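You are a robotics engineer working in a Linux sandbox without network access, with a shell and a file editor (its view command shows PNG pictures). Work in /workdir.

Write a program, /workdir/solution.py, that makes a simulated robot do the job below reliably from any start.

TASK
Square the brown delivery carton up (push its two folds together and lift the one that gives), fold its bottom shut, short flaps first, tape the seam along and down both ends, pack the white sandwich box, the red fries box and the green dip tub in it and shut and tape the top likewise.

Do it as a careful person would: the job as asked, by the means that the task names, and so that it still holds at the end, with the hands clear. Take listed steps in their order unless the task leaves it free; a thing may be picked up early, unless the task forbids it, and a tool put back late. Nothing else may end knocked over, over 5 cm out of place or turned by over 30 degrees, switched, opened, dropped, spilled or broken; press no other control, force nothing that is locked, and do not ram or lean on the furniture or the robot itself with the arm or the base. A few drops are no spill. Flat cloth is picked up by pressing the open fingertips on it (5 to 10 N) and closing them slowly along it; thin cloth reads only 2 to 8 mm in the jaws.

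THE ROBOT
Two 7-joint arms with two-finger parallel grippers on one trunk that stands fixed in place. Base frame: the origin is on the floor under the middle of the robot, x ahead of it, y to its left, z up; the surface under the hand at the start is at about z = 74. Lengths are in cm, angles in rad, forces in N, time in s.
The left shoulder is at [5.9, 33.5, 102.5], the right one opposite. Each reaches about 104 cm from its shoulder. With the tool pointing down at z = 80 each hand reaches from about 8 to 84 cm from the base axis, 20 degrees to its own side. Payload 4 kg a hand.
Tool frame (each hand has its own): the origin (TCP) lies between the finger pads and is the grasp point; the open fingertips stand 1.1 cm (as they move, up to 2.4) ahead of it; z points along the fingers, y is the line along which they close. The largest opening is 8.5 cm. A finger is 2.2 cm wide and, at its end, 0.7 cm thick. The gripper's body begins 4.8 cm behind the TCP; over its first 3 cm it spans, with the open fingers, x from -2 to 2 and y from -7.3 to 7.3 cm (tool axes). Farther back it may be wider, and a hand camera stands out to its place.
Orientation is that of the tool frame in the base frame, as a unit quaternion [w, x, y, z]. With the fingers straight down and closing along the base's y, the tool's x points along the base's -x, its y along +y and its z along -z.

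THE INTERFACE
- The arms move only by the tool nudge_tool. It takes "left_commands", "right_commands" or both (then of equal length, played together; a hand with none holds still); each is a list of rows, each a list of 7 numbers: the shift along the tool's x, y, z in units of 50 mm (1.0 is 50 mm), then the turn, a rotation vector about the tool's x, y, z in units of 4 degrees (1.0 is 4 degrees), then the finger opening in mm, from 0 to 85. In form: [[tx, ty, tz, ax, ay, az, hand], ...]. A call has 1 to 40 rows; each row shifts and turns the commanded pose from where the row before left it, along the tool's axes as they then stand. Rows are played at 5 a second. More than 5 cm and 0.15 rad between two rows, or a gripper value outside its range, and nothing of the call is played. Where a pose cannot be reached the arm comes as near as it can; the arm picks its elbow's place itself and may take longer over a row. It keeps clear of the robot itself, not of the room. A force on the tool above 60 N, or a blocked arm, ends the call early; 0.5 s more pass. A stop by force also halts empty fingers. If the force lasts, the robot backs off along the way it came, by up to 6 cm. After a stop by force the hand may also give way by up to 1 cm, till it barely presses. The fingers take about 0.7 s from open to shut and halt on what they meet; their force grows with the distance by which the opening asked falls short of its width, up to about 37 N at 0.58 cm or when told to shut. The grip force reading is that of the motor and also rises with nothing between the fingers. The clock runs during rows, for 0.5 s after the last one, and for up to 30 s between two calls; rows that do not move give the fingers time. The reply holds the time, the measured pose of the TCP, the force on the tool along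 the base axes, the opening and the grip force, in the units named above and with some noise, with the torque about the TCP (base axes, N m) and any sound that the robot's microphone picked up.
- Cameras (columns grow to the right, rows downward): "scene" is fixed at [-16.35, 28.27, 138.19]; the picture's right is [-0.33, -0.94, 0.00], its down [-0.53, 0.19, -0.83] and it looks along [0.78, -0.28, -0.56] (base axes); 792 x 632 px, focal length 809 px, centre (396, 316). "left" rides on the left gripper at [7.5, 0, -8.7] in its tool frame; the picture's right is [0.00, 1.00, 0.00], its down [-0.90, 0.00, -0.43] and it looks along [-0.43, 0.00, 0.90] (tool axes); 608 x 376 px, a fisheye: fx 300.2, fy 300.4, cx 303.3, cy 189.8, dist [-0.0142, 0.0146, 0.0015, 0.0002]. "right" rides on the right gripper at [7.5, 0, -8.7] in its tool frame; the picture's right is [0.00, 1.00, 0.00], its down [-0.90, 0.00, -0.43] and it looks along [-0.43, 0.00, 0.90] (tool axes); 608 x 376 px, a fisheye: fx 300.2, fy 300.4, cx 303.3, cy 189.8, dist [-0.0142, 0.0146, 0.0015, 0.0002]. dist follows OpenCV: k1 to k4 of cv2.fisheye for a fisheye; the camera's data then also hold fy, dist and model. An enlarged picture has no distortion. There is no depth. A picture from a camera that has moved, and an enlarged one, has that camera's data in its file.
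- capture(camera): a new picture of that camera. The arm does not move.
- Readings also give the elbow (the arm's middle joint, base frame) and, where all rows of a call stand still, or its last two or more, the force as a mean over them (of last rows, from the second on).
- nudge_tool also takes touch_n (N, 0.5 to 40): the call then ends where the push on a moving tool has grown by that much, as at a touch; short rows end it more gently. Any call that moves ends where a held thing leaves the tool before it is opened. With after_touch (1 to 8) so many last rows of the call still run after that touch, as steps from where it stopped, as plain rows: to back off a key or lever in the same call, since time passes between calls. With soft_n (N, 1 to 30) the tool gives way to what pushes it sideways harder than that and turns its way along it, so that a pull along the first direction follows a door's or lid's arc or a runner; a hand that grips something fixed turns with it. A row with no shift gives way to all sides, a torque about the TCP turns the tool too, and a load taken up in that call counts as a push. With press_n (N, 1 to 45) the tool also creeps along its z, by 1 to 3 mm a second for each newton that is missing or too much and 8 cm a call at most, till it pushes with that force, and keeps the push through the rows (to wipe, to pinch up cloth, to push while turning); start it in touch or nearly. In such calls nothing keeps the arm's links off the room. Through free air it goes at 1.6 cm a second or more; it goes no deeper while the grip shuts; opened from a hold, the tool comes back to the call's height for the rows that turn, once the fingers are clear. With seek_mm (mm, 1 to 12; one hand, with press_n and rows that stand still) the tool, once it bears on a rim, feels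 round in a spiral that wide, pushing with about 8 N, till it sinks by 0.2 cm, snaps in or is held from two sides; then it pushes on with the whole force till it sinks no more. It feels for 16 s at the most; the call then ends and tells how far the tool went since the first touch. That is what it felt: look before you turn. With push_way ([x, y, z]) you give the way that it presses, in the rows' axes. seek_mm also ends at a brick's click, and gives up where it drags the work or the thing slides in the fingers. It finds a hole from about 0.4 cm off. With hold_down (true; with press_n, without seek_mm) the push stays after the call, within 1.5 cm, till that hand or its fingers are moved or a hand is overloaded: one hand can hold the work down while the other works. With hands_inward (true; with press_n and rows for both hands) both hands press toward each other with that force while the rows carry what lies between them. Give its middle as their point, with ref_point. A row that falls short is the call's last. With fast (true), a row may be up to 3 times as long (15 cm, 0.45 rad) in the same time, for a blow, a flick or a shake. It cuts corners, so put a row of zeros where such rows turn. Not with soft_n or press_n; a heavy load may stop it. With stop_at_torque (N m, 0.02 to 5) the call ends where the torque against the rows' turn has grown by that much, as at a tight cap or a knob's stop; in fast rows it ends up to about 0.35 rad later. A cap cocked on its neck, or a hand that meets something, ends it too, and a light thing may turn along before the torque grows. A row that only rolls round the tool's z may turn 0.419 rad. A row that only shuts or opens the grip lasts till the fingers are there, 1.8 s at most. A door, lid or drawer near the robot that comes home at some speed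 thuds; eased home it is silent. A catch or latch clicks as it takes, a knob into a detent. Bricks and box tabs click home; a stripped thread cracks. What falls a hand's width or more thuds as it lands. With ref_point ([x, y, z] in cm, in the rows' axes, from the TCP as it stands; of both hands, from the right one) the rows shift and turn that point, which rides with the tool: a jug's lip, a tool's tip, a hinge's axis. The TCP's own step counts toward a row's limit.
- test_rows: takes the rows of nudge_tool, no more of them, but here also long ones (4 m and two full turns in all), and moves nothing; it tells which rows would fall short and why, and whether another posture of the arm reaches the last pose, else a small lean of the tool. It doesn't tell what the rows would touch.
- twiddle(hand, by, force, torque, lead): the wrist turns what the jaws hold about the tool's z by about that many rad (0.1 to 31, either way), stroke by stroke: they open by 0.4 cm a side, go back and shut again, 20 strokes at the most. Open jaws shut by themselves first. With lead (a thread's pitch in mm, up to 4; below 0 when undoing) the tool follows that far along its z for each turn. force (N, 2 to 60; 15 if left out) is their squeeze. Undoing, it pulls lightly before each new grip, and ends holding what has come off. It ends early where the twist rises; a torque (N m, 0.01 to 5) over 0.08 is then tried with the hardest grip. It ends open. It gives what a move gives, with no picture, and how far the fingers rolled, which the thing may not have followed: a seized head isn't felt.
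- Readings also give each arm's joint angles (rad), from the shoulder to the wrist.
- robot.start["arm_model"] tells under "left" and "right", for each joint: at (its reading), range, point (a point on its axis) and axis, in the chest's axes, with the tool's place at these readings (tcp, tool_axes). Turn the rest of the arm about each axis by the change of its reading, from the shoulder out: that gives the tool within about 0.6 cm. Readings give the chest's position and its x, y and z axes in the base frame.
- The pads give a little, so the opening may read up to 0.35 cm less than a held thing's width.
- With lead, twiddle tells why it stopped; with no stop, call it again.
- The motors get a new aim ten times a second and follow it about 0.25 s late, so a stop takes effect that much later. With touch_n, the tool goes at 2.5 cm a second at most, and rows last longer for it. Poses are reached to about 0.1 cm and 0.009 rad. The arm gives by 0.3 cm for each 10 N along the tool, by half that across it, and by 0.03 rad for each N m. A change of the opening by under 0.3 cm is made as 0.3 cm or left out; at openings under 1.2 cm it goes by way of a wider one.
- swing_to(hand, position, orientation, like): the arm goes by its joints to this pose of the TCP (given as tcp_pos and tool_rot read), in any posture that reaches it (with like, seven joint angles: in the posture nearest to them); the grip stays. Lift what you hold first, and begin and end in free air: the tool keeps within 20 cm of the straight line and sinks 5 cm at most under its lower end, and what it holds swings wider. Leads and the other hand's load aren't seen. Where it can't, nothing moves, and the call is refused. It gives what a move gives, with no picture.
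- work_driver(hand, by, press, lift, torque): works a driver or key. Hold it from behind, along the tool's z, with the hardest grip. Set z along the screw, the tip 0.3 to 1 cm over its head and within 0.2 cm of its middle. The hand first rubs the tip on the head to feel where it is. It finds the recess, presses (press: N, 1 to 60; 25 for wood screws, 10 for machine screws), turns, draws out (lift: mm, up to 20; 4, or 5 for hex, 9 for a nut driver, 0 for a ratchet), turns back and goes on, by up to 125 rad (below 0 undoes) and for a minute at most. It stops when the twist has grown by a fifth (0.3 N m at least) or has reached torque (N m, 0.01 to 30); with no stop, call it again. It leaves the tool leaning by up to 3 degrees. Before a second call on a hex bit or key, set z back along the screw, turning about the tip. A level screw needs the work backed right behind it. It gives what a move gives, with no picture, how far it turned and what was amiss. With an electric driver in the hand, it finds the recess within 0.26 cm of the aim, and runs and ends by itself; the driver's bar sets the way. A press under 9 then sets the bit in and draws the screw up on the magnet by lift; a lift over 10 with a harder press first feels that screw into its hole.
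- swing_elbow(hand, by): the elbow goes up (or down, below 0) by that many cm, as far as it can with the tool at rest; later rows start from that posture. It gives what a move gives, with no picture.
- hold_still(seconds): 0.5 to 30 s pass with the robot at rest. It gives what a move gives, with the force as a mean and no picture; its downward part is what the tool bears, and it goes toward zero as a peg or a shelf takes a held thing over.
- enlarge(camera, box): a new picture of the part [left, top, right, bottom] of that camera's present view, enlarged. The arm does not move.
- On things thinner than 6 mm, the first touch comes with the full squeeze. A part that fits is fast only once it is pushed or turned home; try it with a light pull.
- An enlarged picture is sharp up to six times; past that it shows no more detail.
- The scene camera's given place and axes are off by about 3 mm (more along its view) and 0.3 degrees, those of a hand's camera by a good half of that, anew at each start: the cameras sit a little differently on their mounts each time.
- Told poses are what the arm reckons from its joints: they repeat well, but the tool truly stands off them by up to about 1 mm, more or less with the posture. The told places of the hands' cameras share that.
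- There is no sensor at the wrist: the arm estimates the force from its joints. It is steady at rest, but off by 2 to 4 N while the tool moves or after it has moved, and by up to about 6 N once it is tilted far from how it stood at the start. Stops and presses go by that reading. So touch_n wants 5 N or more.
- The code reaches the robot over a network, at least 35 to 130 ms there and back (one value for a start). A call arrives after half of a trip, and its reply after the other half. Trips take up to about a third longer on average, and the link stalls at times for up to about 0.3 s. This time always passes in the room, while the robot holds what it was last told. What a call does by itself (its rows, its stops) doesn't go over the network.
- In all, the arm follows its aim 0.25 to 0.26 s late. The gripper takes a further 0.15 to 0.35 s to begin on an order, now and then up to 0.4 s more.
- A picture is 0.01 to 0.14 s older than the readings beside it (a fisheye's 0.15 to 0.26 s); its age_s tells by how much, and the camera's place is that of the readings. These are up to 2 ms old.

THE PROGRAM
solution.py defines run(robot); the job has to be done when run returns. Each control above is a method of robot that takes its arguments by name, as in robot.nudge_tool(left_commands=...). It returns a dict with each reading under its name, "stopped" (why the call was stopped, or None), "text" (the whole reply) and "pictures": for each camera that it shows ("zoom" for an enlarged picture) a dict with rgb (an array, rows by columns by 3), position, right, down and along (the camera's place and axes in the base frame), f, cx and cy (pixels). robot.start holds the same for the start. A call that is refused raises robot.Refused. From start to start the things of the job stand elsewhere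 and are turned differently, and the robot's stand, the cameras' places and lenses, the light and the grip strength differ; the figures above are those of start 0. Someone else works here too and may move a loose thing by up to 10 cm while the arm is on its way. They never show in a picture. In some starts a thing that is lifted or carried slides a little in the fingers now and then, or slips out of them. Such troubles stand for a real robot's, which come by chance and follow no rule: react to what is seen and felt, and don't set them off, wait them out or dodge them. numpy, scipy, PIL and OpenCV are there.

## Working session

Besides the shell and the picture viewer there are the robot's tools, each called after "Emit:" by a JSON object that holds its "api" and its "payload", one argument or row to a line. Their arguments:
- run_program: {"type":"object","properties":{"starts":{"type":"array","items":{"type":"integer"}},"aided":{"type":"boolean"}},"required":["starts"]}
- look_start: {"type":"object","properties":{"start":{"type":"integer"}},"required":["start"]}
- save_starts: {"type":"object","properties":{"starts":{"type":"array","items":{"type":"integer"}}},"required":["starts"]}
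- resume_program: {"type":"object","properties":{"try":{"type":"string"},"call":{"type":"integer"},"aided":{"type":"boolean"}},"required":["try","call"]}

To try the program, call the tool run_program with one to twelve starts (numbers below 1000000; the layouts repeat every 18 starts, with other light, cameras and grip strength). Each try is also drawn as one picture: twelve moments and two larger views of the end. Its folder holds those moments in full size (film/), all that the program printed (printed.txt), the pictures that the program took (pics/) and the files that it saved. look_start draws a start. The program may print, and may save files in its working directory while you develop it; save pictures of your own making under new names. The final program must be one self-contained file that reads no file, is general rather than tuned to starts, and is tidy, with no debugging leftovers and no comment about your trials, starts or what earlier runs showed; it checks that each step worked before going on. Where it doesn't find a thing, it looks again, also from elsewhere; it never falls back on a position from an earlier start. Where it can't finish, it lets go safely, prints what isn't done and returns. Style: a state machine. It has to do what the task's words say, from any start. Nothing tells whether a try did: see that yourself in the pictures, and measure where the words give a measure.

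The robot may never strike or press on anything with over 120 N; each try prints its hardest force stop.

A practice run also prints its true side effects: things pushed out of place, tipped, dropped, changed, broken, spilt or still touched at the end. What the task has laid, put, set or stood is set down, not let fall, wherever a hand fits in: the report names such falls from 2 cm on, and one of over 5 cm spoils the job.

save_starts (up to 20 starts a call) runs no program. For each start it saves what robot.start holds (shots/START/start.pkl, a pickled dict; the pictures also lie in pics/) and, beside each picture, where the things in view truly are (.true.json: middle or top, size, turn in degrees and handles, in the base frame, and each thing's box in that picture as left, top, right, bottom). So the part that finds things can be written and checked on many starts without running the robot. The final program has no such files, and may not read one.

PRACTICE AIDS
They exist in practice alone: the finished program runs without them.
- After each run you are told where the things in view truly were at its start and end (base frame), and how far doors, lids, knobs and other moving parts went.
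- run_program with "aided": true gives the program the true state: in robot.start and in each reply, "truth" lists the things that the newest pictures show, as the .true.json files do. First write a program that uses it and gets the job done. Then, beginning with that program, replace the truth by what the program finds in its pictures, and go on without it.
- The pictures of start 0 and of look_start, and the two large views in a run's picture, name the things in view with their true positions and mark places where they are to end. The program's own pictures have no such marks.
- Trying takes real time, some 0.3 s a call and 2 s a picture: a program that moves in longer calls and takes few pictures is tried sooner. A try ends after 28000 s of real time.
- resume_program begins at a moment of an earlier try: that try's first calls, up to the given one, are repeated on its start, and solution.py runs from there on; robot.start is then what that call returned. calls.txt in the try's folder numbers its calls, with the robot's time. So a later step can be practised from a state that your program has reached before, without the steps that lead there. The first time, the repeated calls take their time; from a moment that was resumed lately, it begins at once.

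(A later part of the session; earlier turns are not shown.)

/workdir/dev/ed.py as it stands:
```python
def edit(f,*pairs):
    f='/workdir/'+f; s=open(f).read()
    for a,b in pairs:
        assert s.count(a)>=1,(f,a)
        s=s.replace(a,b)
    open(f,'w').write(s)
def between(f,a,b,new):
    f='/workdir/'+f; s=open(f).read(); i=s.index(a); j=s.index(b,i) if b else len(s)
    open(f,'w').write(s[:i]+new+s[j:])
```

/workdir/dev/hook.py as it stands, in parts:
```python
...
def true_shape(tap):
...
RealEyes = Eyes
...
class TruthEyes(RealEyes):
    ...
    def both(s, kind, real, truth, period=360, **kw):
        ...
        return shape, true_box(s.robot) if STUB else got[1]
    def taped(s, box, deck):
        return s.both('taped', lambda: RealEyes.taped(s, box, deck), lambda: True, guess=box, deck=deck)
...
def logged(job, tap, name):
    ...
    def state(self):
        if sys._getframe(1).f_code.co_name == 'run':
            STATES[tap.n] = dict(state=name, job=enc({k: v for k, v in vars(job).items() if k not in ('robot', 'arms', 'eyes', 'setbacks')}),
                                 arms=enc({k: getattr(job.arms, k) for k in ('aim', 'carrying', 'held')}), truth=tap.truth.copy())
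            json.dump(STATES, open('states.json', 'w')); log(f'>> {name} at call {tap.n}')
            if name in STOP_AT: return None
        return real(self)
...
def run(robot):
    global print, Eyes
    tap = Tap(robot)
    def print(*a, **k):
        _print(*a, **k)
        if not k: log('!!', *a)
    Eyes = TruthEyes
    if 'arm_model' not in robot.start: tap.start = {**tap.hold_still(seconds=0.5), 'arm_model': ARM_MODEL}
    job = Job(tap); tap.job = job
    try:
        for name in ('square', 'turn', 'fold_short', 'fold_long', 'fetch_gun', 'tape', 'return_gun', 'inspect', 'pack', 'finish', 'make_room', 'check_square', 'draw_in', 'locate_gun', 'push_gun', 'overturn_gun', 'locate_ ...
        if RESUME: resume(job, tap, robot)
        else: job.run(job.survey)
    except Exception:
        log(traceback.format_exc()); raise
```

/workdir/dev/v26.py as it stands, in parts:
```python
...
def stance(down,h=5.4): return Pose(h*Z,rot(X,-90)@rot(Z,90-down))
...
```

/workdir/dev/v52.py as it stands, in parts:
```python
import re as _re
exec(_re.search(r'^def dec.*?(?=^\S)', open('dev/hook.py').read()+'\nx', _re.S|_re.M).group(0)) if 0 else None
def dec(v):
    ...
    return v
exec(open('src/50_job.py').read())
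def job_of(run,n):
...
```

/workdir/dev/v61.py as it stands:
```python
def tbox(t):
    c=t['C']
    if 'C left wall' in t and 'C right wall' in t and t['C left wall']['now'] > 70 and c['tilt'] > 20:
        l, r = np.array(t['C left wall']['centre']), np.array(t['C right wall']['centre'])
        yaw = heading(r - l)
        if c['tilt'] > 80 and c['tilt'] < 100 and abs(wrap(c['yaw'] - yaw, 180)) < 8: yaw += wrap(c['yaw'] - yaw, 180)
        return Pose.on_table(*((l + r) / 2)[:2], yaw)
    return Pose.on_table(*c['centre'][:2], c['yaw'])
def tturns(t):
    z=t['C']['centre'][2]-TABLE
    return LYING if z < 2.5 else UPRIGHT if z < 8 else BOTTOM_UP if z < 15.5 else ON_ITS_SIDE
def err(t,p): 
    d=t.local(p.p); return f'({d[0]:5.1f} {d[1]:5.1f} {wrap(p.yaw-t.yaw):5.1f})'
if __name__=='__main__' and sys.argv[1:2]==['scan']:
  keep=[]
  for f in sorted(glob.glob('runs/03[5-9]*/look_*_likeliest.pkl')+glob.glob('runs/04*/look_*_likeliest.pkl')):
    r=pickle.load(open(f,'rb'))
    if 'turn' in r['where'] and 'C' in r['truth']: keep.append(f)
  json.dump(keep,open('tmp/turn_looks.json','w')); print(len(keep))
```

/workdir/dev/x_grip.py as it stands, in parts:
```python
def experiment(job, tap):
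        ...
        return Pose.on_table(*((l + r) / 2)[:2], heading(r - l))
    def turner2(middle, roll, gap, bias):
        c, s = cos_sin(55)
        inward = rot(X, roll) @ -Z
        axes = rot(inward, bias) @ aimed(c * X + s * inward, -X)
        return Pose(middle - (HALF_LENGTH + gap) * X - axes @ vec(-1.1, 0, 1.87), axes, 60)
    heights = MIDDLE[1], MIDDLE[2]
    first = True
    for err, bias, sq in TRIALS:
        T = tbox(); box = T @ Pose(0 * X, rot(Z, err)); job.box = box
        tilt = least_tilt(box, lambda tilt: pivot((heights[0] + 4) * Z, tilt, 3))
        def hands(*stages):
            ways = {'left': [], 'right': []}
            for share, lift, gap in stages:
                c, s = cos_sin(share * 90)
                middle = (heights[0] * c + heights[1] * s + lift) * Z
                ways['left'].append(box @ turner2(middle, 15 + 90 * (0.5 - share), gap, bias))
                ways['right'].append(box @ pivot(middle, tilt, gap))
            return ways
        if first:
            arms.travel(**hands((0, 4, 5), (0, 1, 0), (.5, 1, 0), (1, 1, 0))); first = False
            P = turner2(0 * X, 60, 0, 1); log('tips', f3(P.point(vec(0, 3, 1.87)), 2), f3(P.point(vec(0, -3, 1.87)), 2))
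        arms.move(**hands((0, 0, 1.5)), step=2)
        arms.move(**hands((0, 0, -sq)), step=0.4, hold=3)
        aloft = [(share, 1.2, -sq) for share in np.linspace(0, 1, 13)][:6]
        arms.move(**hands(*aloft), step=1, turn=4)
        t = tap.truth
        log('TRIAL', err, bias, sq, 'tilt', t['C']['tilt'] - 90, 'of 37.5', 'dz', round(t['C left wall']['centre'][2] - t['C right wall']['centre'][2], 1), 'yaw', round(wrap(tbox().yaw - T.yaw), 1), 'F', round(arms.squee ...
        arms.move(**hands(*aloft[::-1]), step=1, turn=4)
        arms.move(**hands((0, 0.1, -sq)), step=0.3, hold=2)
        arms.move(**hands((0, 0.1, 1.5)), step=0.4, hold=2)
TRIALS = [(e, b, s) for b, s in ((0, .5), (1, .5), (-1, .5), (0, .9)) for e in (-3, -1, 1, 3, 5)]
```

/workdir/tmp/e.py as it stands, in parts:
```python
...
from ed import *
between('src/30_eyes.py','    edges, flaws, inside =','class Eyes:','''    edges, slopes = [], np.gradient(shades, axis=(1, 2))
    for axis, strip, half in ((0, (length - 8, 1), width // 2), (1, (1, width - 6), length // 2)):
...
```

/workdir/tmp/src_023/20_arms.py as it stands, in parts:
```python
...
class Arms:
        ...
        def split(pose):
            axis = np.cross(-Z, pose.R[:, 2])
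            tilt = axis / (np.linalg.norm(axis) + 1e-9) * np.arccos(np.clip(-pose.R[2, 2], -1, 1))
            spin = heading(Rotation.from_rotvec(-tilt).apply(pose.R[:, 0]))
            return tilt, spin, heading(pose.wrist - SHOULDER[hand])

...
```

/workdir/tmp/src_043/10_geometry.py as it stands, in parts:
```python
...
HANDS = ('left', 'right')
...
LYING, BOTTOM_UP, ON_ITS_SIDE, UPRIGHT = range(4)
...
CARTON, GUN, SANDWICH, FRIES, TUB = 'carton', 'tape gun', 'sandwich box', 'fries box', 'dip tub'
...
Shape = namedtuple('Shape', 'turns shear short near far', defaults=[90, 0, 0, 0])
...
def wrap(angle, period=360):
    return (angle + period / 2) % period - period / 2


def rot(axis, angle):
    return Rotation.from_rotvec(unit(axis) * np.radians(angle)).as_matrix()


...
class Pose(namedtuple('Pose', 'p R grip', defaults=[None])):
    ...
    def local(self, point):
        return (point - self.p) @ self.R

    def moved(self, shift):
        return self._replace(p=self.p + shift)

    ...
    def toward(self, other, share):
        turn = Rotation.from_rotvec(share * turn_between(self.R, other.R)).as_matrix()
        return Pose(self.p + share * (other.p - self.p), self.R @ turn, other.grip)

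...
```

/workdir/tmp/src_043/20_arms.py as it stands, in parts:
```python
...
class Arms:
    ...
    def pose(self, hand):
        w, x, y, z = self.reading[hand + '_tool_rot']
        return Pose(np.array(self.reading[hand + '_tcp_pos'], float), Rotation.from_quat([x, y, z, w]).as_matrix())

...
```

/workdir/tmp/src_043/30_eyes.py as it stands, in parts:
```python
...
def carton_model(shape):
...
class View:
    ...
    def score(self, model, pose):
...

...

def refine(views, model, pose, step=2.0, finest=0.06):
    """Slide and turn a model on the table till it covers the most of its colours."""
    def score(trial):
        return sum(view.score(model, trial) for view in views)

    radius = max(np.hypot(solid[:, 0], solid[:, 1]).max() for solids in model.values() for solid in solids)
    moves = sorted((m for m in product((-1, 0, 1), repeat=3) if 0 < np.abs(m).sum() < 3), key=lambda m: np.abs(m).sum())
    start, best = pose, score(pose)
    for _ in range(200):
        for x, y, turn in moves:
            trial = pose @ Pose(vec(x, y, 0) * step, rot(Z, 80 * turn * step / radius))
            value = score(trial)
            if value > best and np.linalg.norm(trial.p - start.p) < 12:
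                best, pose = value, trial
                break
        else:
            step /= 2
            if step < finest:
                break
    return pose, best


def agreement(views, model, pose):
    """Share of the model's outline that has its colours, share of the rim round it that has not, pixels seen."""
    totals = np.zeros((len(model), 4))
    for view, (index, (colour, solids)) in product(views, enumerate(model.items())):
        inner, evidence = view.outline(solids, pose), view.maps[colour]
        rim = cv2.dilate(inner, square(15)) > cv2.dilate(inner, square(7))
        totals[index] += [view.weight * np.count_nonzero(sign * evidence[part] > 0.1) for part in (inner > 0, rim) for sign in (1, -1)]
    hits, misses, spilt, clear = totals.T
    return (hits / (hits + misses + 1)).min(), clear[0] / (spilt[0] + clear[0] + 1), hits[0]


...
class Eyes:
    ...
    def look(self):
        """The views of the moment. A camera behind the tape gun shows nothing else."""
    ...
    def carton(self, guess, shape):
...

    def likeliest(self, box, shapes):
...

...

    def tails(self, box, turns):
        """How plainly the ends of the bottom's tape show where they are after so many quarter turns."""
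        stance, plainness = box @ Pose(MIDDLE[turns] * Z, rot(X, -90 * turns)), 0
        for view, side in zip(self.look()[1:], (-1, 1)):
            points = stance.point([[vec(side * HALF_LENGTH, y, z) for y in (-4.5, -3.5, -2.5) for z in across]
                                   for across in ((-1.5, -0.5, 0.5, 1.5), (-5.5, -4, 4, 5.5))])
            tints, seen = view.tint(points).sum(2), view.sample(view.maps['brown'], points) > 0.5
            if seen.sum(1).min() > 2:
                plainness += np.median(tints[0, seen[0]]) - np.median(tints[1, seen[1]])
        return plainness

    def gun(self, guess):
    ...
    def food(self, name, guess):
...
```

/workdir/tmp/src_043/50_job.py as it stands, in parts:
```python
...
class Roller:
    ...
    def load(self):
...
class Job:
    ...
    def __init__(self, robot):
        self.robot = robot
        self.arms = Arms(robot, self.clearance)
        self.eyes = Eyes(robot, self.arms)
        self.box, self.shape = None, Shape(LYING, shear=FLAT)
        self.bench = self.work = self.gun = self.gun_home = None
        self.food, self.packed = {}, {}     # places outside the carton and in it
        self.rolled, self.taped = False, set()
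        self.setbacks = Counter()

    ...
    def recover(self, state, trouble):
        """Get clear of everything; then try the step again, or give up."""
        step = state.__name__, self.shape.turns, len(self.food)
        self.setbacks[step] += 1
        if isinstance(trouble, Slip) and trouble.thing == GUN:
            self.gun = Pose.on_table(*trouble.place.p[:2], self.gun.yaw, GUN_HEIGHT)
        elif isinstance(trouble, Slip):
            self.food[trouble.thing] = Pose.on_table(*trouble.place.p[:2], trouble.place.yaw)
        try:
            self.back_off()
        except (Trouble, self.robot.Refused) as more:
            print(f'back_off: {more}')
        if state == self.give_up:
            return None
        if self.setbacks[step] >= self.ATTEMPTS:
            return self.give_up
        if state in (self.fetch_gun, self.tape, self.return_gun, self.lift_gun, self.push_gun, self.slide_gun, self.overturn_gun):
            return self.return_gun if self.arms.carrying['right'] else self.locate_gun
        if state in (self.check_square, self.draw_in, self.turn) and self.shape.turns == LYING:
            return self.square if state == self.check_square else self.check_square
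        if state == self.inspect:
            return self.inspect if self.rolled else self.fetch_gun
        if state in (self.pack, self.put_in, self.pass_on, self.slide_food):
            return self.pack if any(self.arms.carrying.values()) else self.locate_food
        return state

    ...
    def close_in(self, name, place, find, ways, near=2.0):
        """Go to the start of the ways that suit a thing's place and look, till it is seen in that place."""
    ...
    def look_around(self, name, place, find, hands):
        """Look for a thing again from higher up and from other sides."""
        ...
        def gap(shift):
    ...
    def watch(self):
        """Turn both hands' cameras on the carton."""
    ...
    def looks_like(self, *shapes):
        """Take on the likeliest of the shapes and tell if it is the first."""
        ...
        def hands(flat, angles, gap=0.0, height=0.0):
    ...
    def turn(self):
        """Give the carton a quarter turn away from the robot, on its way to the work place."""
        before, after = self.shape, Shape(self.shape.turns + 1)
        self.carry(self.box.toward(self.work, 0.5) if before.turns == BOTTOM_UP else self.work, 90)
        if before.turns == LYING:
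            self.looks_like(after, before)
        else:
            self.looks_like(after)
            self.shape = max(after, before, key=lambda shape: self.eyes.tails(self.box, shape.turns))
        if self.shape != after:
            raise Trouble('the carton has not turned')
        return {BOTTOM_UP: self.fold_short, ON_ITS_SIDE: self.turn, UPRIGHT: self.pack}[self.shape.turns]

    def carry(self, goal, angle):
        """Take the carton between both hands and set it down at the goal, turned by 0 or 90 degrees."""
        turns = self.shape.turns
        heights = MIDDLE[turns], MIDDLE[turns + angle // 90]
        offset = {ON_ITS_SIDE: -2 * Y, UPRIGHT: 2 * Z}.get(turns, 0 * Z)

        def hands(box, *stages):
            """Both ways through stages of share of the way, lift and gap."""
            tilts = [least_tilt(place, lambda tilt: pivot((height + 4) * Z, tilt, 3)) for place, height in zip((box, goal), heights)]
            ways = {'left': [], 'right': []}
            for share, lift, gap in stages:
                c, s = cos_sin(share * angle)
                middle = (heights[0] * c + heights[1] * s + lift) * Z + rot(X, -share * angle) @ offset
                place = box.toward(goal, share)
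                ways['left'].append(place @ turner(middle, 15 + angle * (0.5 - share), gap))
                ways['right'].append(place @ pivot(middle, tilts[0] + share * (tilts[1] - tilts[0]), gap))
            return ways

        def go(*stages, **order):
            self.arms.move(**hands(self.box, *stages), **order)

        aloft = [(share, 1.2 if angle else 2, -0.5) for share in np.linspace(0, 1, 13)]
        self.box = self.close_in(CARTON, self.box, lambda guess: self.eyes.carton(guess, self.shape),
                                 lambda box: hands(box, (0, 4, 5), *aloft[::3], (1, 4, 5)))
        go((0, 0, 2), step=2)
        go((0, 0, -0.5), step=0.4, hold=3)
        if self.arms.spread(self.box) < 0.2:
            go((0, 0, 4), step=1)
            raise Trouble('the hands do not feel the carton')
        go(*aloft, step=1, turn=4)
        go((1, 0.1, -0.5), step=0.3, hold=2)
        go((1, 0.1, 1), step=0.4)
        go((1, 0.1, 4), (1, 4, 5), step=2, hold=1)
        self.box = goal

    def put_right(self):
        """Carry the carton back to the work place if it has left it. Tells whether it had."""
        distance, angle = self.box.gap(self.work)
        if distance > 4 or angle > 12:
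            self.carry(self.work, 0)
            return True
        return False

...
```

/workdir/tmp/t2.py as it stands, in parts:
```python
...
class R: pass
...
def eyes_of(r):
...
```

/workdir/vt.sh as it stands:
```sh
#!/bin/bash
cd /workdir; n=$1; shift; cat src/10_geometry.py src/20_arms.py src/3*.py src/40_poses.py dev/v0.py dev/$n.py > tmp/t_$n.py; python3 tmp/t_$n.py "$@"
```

```bash
cd /workdir; sed -n 55,80p dev/dry.py; cat dry.sh dry3.sh; cat > tmp/e1.py <<'E'
import sys; sys.path.insert(0,'dev')
from ed import *
edit('src/30_eyes.py',
("key=lambda m: np.abs(m).sum())","key=lambda m: (np.abs(m).sum(), abs(m[2])))"),
('''    def tails(self, box, turns):
''','''    def stance(self, box, turns):
        """The shape and place of the taped carton, which has had so many quarter turns or more and may have rolled aside."""
        views, options = self.look(), []
        for shape in map(Shape, range(turns, UPRIGHT + 1)):
            place = max((box.moved(shift * box.R[:, 1]) for shift in np.linspace(-6, 6, 49)),
                        key=lambda place: sum(view.score(carton_model(shape), place) for view in views))
            options.append((self.tails(place, shape.turns) + 0.3 * (shape.turns == turns), shape, place))
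        return max(options, key=lambda option: option[0])[1:]

    def tails(self, box, turns):
'''))
edit('src/50_job.py',
('''        before, after = self.shape, Shape(self.shape.turns + 1)
        self.carry(self.box.toward(self.work, 0.5) if before.turns == BOTTOM_UP else self.work, 90)
        if before.turns == LYING:
            self.looks_like(after, before)
        else:
            self.looks_like(after)
            self.shape = max(after, before, key=lambda shape: self.eyes.tails(self.box, shape.turns))
        if self.shape != after:
''','''        turns = self.shape.turns
        self.carry(self.box.toward(self.work, 0.5) if turns == BOTTOM_UP else self.work, 90)
        if turns == LYING:
            self.looks_like(Shape(BOTTOM_UP), self.shape)
        else:
            self.shape, self.box = self.eyes.stance(self.box, turns)
        if self.shape.turns == turns:
'''),
('''        aloft = [(share, 1.2 if angle else 2, -0.5) for share in np.linspace(0, 1, 13)]
        self.box = self.close_in(CARTON, self.box, lambda guess: self.eyes.carton(guess, self.shape),
                                 lambda box: hands(box, (0, 4, 5), *aloft[::3], (1, 4, 5)))
        go((0, 0, 2), step=2)
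        go((0, 0, -0.5), step=0.4, hold=3)
''','''        known, bite = self.box, 0.9 if self.taped else 0.5
        aloft = [(share, 1.2 if angle else 2, -bite) for share in np.linspace(0, 1, 13)]
        seen = self.close_in(CARTON, known, lambda guess: self.eyes.carton(guess, self.shape),
                             lambda box: hands(box, (0, 4, 5), *aloft[::3], (1, 4, 5)))
        self.box = known.toward(seen, 0.5) if known.gap(seen)[0] < 1.5 and known.gap(seen)[1] < 7 else seen
        go((0, 0, 2), step=2)
        go((0, 0, -bite), step=0.4, hold=3)
'''),
("        go((1, 0.1, -0.5), step=0.3, hold=2)","        go((1, 0.1, -bite), step=0.3, hold=2)"),
('''        if state == self.inspect:
''','''        if state in (self.turn, self.fold_short, self.fold_long):
            self.interrupted = state
            return self.locate_carton
        if state == self.inspect:
'''),
("self.bench = self.work = self.gun = self.gun_home = None","self.bench = self.work = self.gun = self.gun_home = self.interrupted = None"),
('''    def put_right(self):
''','''    def locate_carton(self):
        """See from a distance where a setback has left the carton; then take the interrupted step up again."""
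        def find(guess):
            return self.eyes.carton(guess, self.shape)

        self.watch()
        self.box = find(self.box) or self.look_around(CARTON, self.box, find, HANDS)
        return self.interrupted

    def put_right(self):
'''))
edit('dev/hook.py',
("    def taped(s, box, deck):","""    def stance(s, box, turns):
        got = []
        def real():
            got.extend(RealEyes.stance(s, box, turns)); return got[0]
        shape = s.both('stance', real, lambda: Shape(true_shape(s.robot).turns), guess=box, turns=turns)
        return shape, got[1]
    def taped(s, box, deck):"""),
("('robot', 'arms', 'eyes', 'setbacks')","('robot', 'arms', 'eyes', 'setbacks', 'interrupted')"),
("'slide_gun', 'lift_gun')","'slide_gun', 'lift_gun', 'locate_carton')"))
E
python3 tmp/e1.py; grep -n "self.taped" src/50_job.py
```

```text
        if V: print('     swing',hand,q[0].round(1),f'{dt:.0f}s')
        return s.reply()
    def hold_still(s,seconds): s.t+=seconds; return s.reply()
class Eyes:
    def __init__(s,robot,arms): s.r=robot
    def survey(s):
        l=L[str(START)]; f={n:Pose.on_table(*l[TN[n]]['centre'][:2],l[TN[n]]['yaw'],BOARD*(n!=CARTON)) for n in (CARTON,*SIZE)}
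        f[GUN]=Pose.on_table(*GUNS[START],3); return f
    def table_edge(s,flat):
        a,d=E[str(START)]; R=rot(Z,a); return Pose(R[:,1]*d+TABLE*Z,R)
    def carton(s,g,shape): return g.moved(3*g.R[:,0]) if 'make_room' in stack() and s.r.job.box.local(s.r.job.arms.aim['left'].p)[0]>-10 and g.gap(s.r.job.bench.flat)[0]<1 else g
    def likeliest(s,box,shapes): return shapes[0],box
    def gun(s,g): return g
    def food(s,n,g): return g
    def __getattr__(s,n): return lambda *a:True
Arms.spread=lambda s,b:1
_di=Job.draw_in
def draw_in(s):
    print(' draw',s.bench.flat.local(s.box.p)[0].round(),overreach(s.box),end=''); return _di(s)
Job.draw_in=draw_in
_up=upending
def upending(l,u,room):
    w=_up(l,u,room)
    if stack()[0]=='tape':
        b=placed(thing_balls(GUN), gun_grip().inverse()); j=room.__self__
        print(' up',j.box.local(w[4].p).round(0),'%.1f'%min((room(placed(b,p)[:,:3])-b[:,3]).min() for p in w),end='')
#!/bin/bash
cd /workdir; cat src/*.py > tmp/t_dry$$.py; echo 'import os' >> tmp/t_dry$$.py; cat dev/v0.py dev/dry.py >> tmp/t_dry$$.py; OMP_NUM_THREADS=1 python3 tmp/t_dry$$.py "$@"; rm tmp/t_dry$$.py
#!/bin/bash
cd /workdir; cat src/*.py > tmp/t_dry$$.py; echo 'import os' >> tmp/t_dry$$.py; cat dev/v0.py dev/dry3.py >> tmp/t_dry$$.py; OMP_NUM_THREADS=1 python3 tmp/t_dry$$.py "$@"; rm tmp/t_dry$$.py
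57:        self.rolled, self.taped = False, set()
344:        known, bite = self.box, 0.9 if self.taped else 0.5
588:        self.taped.add(turns)
720:        steps = {'squaring the carton': self.work, 'taping its bottom': BOTTOM_UP in self.taped,
721:                 'packing it': self.bench and not self.food, 'taping its top': UPRIGHT in self.taped}
```

```bash
cd /workdir; cat > tmp/e2.py <<'E'
import sys; sys.path.insert(0,'dev')
from ed import *
between('src/30_eyes.py','    def stance(self','    def tails(self','''    def stance(self, box, before):
        """The shape and place of the taped carton after a turn that may have failed or have let it roll aside."""
        views, options = self.look(), []
        for shape in (before, *map(Shape, range(before.turns + 1, UPRIGHT + 1))):
            place = max((box.moved(shift * box.R[:, 1]) for shift in np.linspace(-6, 6, 49)),
                        key=lambda place: sum(view.score(carton_model(shape), place) for view in views))
            options.append((self.tails(place, shape.turns) + 0.3 * (shape == before), shape, place))
        return max(options, key=lambda option: option[0])[1:]

''')
edit('src/50_job.py',("self.eyes.stance(self.box, turns)","self.eyes.stance(self.box, self.shape)"))
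edit('dev/hook.py',("def stance(s, box, turns):","def stance(s, box, before):"),("RealEyes.stance(s, box, turns)","RealEyes.stance(s, box, before)"),("guess=box, turns=turns)","guess=box, shape=before)"))
edit('dev/dry.py',("    def gun(s,g): return g\n","    def stance(s,box,b): return Shape(b.turns+1),box\n    def gun(s,g): return g\n"))
E
python3 tmp/e2.py
cat dev/v61.py | sed '/^if __name__/,$d' > dev/v64.py; cat >> dev/v64.py <<'E'
for f in json.load(open('tmp/turn_looks.json')):
    r=load(f); T=tbox(r['truth']); tt=tturns(r['truth']); sh=r['shapes'][0]; box=r['guess']
    e=eyes_of(r); vs=e.look(); t0=time.process_time()
    if sh.turns==1: got,pose=e.likeliest(box,r['shapes'])
    else: got,pose=e.stance(box,Shape(1,90,90,90,90) if sh.turns==2 else Shape(2))
    d=T.local(pose.p)
    print(f"{f[5:17]} {f[-18:-14]} {sh.turns} true {tt} got {got.turns} guess{err(T,box)} fit{err(T,pose)} tails {e.tails(pose,got.turns):.2f} {time.process_time()-t0:.1f}s",'BAD' if got.turns!=tt or abs(d[:2]).max()>1 or abs(wrap(T.yaw-pose.yaw))>4 else '',flush=True)
E
cat dev/v61.py | sed '/^if __name__/,$d' > dev/v65.py; cat >> dev/v65.py <<'E'
# old against new order of moves in refine
import inspect
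new=refine
src=open('tmp/src_043/30_eyes.py').read(); ns=dict(globals()); exec(src[src.index('def refine('):src.index('def agreement(')],ns); old=ns['refine']
import collections; stat=collections.defaultdict(list)
for f in sorted(glob.glob('runs/043*/look_*.pkl')):
    kind=f.split('_')[-1][:-4]
    if kind not in ('carton','likeliest','gun','food'): continue
    r=load(f); e=eyes_of(r); e.look(); out=[]
    for refine in (old,new):
        if kind=='carton': p=e.carton(r['guess'],r['shape'])
        elif kind=='likeliest': s,p=e.likeliest(r['guess'],r['shapes']); out.append(s)
        elif kind=='gun': p=e.gun(r['guess'])
        else: p=e.food(r['name'],r['guess'])
        out.append(p)
    if kind=='likeliest':
        if out[0]!=out[2]: print('SHAPE',f,out[0],out[2])
        out=out[1::2]
    a,b=out
    if bool(a)!=bool(b): print('NONE',f,a,b)
    elif a:
        d,ang=a.gap(b); stat[kind].append((d,ang))
        if d>.6 or ang>3 and r.get('name')!=TUB: print(f,r['where'],r.get('name'),round(d,1),round(ang,1),*( [err(tbox(r['truth']),a),err(tbox(r['truth']),b)] if kind in('carton','likeliest') else []),flush=True)
for k,v in stat.items(): print(k,len(v),np.percentile(v,[50,90,100],axis=0).T)
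E
(OMP_NUM_THREADS=1 ./vt.sh v64 > tmp/v64.out 2>&1 &) ; (OMP_NUM_THREADS=1 ./vt.sh v65 > tmp/v65.out 2>&1 &) ; sleep 330; grep -c . tmp/v64.out; grep BAD tmp/v64.out; awk '$3>1' tmp/v64.out | sed -E 's/.*tails //' | sort -n | head -5; tail -3 tmp/v64.out; cat tmp/v65.out
```

```text
170
0.00 0.7s 
0.45 0.6s 
0.57 0.6s 
0.63 0.5s 
0.67 0.5s 
043_start286 0073 1 true 1 got 1 guess(  0.1   0.0   0.0) fit( -0.1   0.0   1.3) tails -0.02 1.1s 
043_start286 0221 2 true 2 got 2 guess(  0.0  -0.1  -0.8) fit(  0.1   0.4  -0.8) tails 0.99 0.6s 
043_start286 0234 3 true 3 got 3 guess(  0.0  -0.1  -1.0) fit(  0.0  -0.1  -1.0) tails 1.59 0.4s 
runs/043_start272/look_0197_likeliest.pkl looks_like:216<turn:315 None 2.0 29.4 (  0.2  -1.6  29.6) (  0.4   0.5   0.2)
```

```bash
cd /workdir; cat dev/v61.py | sed '/^if __name__/,$d' > dev/v66.py; cat >> dev/v66.py <<'E'
rows=[]
for f in json.load(open('tmp/turn_looks.json')):
    r=pickle.load(open(f,'rb'))
    if r['shapes'][0][1]==1: continue
    r=load(f); tt=tturns(r['truth']); sh=r['shapes'][0]; box=r['guess']
    e=eyes_of(r); vs=e.look(); o={}
    before=Shape(1,90,90,90,90) if sh.turns==2 else Shape(2)
    for shape in (before, *map(Shape, range(before.turns + 1, UPRIGHT + 1))):
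        place = max((box.moved(shift * box.R[:, 1]) for shift in np.linspace(-6, 6, 49)), key=lambda place: sum(view.score(carton_model(shape), place) for view in vs))
        o[shape.turns]=(e.tails(place,shape.turns), max(e.tails(place.moved(d*box.R[:,1]),shape.turns) for d in (-.5,0,.5)))
    rows.append((o[tt][0]-max(v[0] for k,v in o.items() if k!=tt),o[tt][1]-max(v[1] for k,v in o.items() if k!=tt),f[5:17],tt,{k:np.round(v,2) for k,v in o.items()}))
for r in sorted(rows,key=lambda r:r[0])[:10]: print(r)
print('largest false',np.max([[v for k,v in r[4].items() if k!=r[3]][0] for r in rows],0))
E
OMP_NUM_THREADS=1 ./vt.sh v66; cat tmp/v65.out
```

```text
(np.float32(-0.02096653), np.float32(-0.027799726), '043_start284', 1, {1: array([0, 0]), 2: array([-0.01, -0.  ], dtype=float32), 3: array([0.02, 0.03], dtype=float32)})
(np.float32(0.44919014), np.float32(0.83699846), '039_start261', 2, {1: array([-0.01,  0.  ]), 2: array([0.45, 0.84], dtype=float32), 3: array([0.01, 0.01], dtype=float32)})
(np.float32(0.5906428), np.float32(0.8296566), '039_start266', 2, {1: array([-0.02,  0.  ]), 2: array([0.57, 0.83], dtype=float32), 3: array([-0.03, -0.03], dtype=float32)})
(np.float32(0.6301975), np.float32(1.4503917), '043_start273', 2, {1: array([0, 0]), 2: array([0.63, 1.46], dtype=float32), 3: array([-0.01,  0.01], dtype=float32)})
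(np.float32(0.67486095), np.float32(1.2887692), '043_start285', 2, {1: array([0, 0]), 2: array([0.67, 1.29], dtype=float32), 3: array([-0.03, -0.02], dtype=float32)})
(np.float32(0.7361243), np.float32(1.4537396), '039_start254', 2, {1: array([0, 0]), 2: array([0.74, 1.45], dtype=float32), 3: array([-0.02, -0.01], dtype=float32)})
(np.float32(0.7441566), np.float32(0.79712224), '039_start264', 2, {1: array([0, 0]), 2: array([0.74, 0.8 ], dtype=float32), 3: array([-0.02, -0.02], dtype=float32)})
(np.float32(0.7607665), np.float32(1.2609745), '042_start271', 2, {1: array([-0.01,  0.  ], dtype=float32), 2: array([0.75, 1.26], dtype=float32), 3: array([-0.03, -0.03], dtype=float32)})
(np.float32(0.7683619), np.float32(0.8206098), '043_start279', 2, {1: array([-0.01,  0.  ]), 2: array([0.76, 0.82], dtype=float32), 3: array([-0.01, -0.01], dtype=float32)})
(np.float32(0.7735821), np.float32(1.0815986), '042_start273', 2, {1: array([0, 0]), 2: array([0.77, 1.08], dtype=float32), 3: array([-0.01,  0.  ], dtype=float32)})
largest false [0.1  0.11]
runs/043_start272/look_0197_likeliest.pkl looks_like:216<turn:315 None 2.0 29.4 (  0.2  -1.6  29.6) (  0.4   0.5   0.2)
runs/043_start273/look_0268_food.pkl locate_food:618 sandwich box 0.0 178.6
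```

```bash
cd /workdir; sed -i 's/+ 0.3 \* (shape == before)/+ 0.25 * (shape == before)/' src/30_eyes.py; python3 - <<'E'
s=open('/workdir/dev/x_grip.py').read()
s=s.replace("for err, bias, sq in TRIALS:","for err, r0, sq, off in TRIALS:\n        bias = 0").replace("15 + 90 * (0.5 - share)","r0 - 90 * share").replace("+ lift) * Z\n","+ lift) * Z + rot(X, -90 * share) @ (off * Z)\n").replace("'TRIAL', err, bias, sq,","'TRIAL', err, r0, sq, off,")
s=s[:s.index('TRIALS = ')]+"TRIALS = [(e, r, s, o) for r, s, o in ((75, .9, 0), (60, 1.3, 0), (60, .9, -1), (85, .9, 0)) for e in (-3, -1.5, 3, 5)]\n"
open('/workdir/dev/x_grip.py','w').write(s)
E
./build.sh log dev/x_grip.py 043_start284:216
```

```text
2319 lines
```

Emit:
{"api": "resume_program", "payload": {
  "try": "043_start284",
  "call": 216,
  "aided": true
}}

```text
start 284: the program ran to its end; ended at 720 s after 101 calls; force stops 0; side effects: none; picture: runs/046_start284/film.png
truly, at the start (base frame, cm): brown delivery carton middle [63.5, -22.5, 74.2], turned -90.0 degrees; white sandwich box middle [79.0, 22.5, 77.3], turned 2.0 degrees; brown delivery carton inside top [59.0, -22.5, 82.8], turned -90.0 degrees; red fries box middle [79.0, 13.0, 77.2], turned -3.0 degrees; green dip tub middle [79.0, 4.0, 77.1], turned 0.0 degrees; brown delivery carton back bottom flap middle [54.1, -39.5, 75.2], turned to 0.0 degrees (shut 90.0, open 0.0); brown delivery carton right bottom flap middle [54.5, -43.0, 74.5], turned to -0.0 degrees (shut 90.0, open 0.0); brown delivery carton back wall middle [63.5, -39.5, 75.2], turned to 178.0 degrees (shut 90.0, open 0.0); brown delivery carton front bottom flap middle [54.1, -22.5, 74.2], turned to 0.0 degrees (shut 90.0, open 0.0); brown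 delivery carton right wall middle [63.5, -43.0, 74.5], turned to 2.0 degrees (shut 90.0, open 0.0); brown delivery carton left bottom flap middle [54.5, -19.0, 74.9], turned to 0.0 degrees (shut 90.0, open 0.0); brown delivery carton left wall middle [63.5, -19.0, 74.9], turned to 2.0 degrees (shut 90.0, open 0.0); brown delivery carton back top flap middle [72.9, -39.5, 75.2], turned to 0.0 degrees (shut 90.0, open 0.0); brown delivery carton right top flap middle [72.5, -43.0, 74.5], turned to -0.0 degrees (shut 90.0, open 0.0); brown delivery carton front top flap middle [72.9, -22.5, 74.2], turned to 0.0 degrees (shut 90.0, open 0.0); brown delivery carton left top flap middle [72.5, -19.0, 74.9], turned to 0.0 degrees (shut 90.0, open 0.0)
truly, at the end (base frame, cm): brown delivery carton middle [54.7, -24.6, 87.6], turned -66.0 degrees; white sandwich box middle [79.0, 22.5, 77.3], turned 2.0 degrees; brown delivery carton inside top [62.6, -21.1, 92.1], turned -66.0 degrees; red fries box middle [79.0, 13.0, 77.2], turned -3.0 degrees; green dip tub middle [79.0, 4.0, 77.1], turned 0.0 degrees; brown delivery carton right wall middle [67.6, -32.2, 87.6], turned to 90.1 degrees (shut 90.0, open 0.0); brown delivery carton left wall middle [57.7, -9.9, 87.6], turned to 90.1 degrees (shut 90.0, open 0.0); brown delivery carton right bottom flap middle [65.8, -28.3, 92.3], turned to 89.7 degrees (shut 90.0, open 0.0); brown delivery carton left bottom flap middle [59.5, -13.9, 92.3], turned to 89.7 degrees (shut 90.0, open 0.0); brown delivery carton left top flap middle [57.7, -9.9, 78.7], turned to -0.0 degrees (shut 90.0, open 0.0); brown delivery carton right top flap middle [67.6, -32.2, 78.7], turned to -0.0 degrees (shut 90.0, open 0.0); brown delivery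 carton front bottom flap middle [58.7, -22.9, 92.7], turned to 89.6 degrees (shut 90.0, open 0.0); brown delivery carton back bottom flap middle [66.6, -19.3, 92.8], turned to 88.8 degrees (shut 90.0, open 0.0); brown delivery carton back wall middle [70.6, -17.5, 87.6], turned to 89.9 degrees (shut 90.0, open 0.0); brown delivery carton front top flap middle [54.7, -24.6, 78.3], turned to 0.3 degrees (shut 90.0, open 0.0); brown delivery carton back top flap middle [70.5, -17.6, 78.3], turned to 1.1 degrees (shut 90.0, open 0.0)
truly, parts that move: brown delivery carton back bottom flap turns from 90 (shut) to 0 (open) degrees: 0 at the start, 0 to 90.2 on the way, 88.8 at the end; brown delivery carton right bottom flap turns from 90 (shut) to 0 (open) degrees: -0 at the start, -0 to 89.9 on the way, 89.7 at the end; brown delivery carton back wall turns from 90 (shut) to 0 (open) degrees: 178 at the start, 89.9 to 178 on the way, 89.9 at the end; brown delivery carton front bottom flap turns from 90 (shut) to 0 (open) degrees: 0 at the start, 0 to 90 on the way, 89.6 at the end; brown delivery carton right wall turns from 90 (shut) to 0 (open) degrees: 2 at the start, 2 to 90.1 on the way, 90.1 at the end; brown delivery carton left bottom flap turns from 90 (shut) to 0 (open) degrees: 0 at the start, 0 to 89.9 on the way, 89.7 at the end; brown delivery carton left wall turns from 90 (shut) to 0 (open) degrees: 2 at the start, 2 to 90.1 on the way, 90.1 at the end; brown delivery carton back top flap turns from 90 (shut) to 0 (open) degrees: 0 at the start, 0 to 1.1 on the way, 1.1 at the end
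```

```bash
cd /workdir; grep -E "TRIAL|Trace|Error" runs/046_start284/log.txt; cat tmp/v65.out
```

```text
TRIAL -3 75 0.9 0 tilt 33 of 37.5 dz 0.0 yaw -2.0 F 10.0
TRIAL -1.5 75 0.9 0 tilt 37 of 37.5 dz -0.2 yaw -1.4 F 9.4
TRIAL 3 75 0.9 0 tilt 37 of 37.5 dz -1.5 yaw 0.2 F 11.4
TRIAL 5 75 0.9 0 tilt 36 of 37.5 dz -2.2 yaw 0.5 F 12.3
TRIAL -3 60 1.3 0 tilt 37 of 37.5 dz -0.1 yaw -2.3 F 15.5
TRIAL -1.5 60 1.3 0 tilt 37 of 37.5 dz -0.5 yaw -1.5 F 16.1
TRIAL 3 60 1.3 0 tilt 36 of 37.5 dz -1.8 yaw 0.3 F 16.0
TRIAL 5 60 1.3 0 tilt 36 of 37.5 dz -2.2 yaw 0.6 F 18.6
TRIAL -3 60 0.9 -1 tilt 19 of 37.5 dz -0.7 yaw -2.6 F 10.3
TRIAL -1.5 60 0.9 -1 tilt 33 of 37.5 dz -0.4 yaw -1.5 F 10.1
TRIAL 3 60 0.9 -1 tilt 36 of 37.5 dz -1.5 yaw 0.7 F 10.4
TRIAL 5 60 0.9 -1 tilt 37 of 37.5 dz -2.1 yaw 1.7 F 11.1
TRIAL -3 85 0.9 0 tilt 37 of 37.5 dz 0.3 yaw -1.5 F 8.9
TRIAL -1.5 85 0.9 0 tilt 37 of 37.5 dz -0.1 yaw -1.2 F 9.1
TRIAL 3 85 0.9 0 tilt 37 of 37.5 dz -1.3 yaw -0.4 F 10.8
TRIAL 5 85 0.9 0 tilt 37 of 37.5 dz -1.9 yaw 0.3 F 10.9
runs/043_start272/look_0197_likeliest.pkl looks_like:216<turn:315 None 2.0 29.4 (  0.2  -1.6  29.6) (  0.4   0.5   0.2)
runs/043_start273/look_0268_food.pkl locate_food:618 sandwich box 0.0 178.6
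```

```bash
cd /workdir; sed -i 's/self.box, 0.9 if self.taped else 0.5/self.box, 1.2 if self.taped else 0.5/' src/50_job.py; ./dry.sh 0 5 14 2>&1 | tail; cat tmp/v65.out; ps aux | grep t_v65 | head -2; ls runs/043*/look_*.pkl | wc -l
```

```text
== 0  up [36.  5. 12.] 1.9 up [36.  3. 12.] 2.0The carton is packed and taped.
  726s swings 38 115s cpu 45 fold_long l lim 0.1; set_down<return_gun r risk 54.8
== 5  draw 1.0 4 up [36.  8. 12.] 1.5 up [35.  7. 12.] 1.2The carton is packed and taped.
  751s swings 35 123s cpu 44 fold_long l lim 0.1; set_down<return_gun r risk 54.8; stand_by<pick l CAB 0.6
== 14  up [36. -8. 12.] 1.8 up [37. -9. 12.] 2.5The carton is packed and taped.
  832s swings 44 160s cpu 54 square l lim 0.2; watch<check_square l swingrisk 1.3; fetch_gun r strain 0.3; set_down<return_gun r risk 54.8
runs/043_start272/look_0197_likeliest.pkl looks_like:216<turn:315 None 2.0 29.4 (  0.2  -1.6  29.6) (  0.4   0.5   0.2)
runs/043_start273/look_0268_food.pkl locate_food:618 sandwich box 0.0 178.6
agent    17312  0.0  0.0   4320  2640 ?        S    03:03   0:00 grep t_v65
535
```

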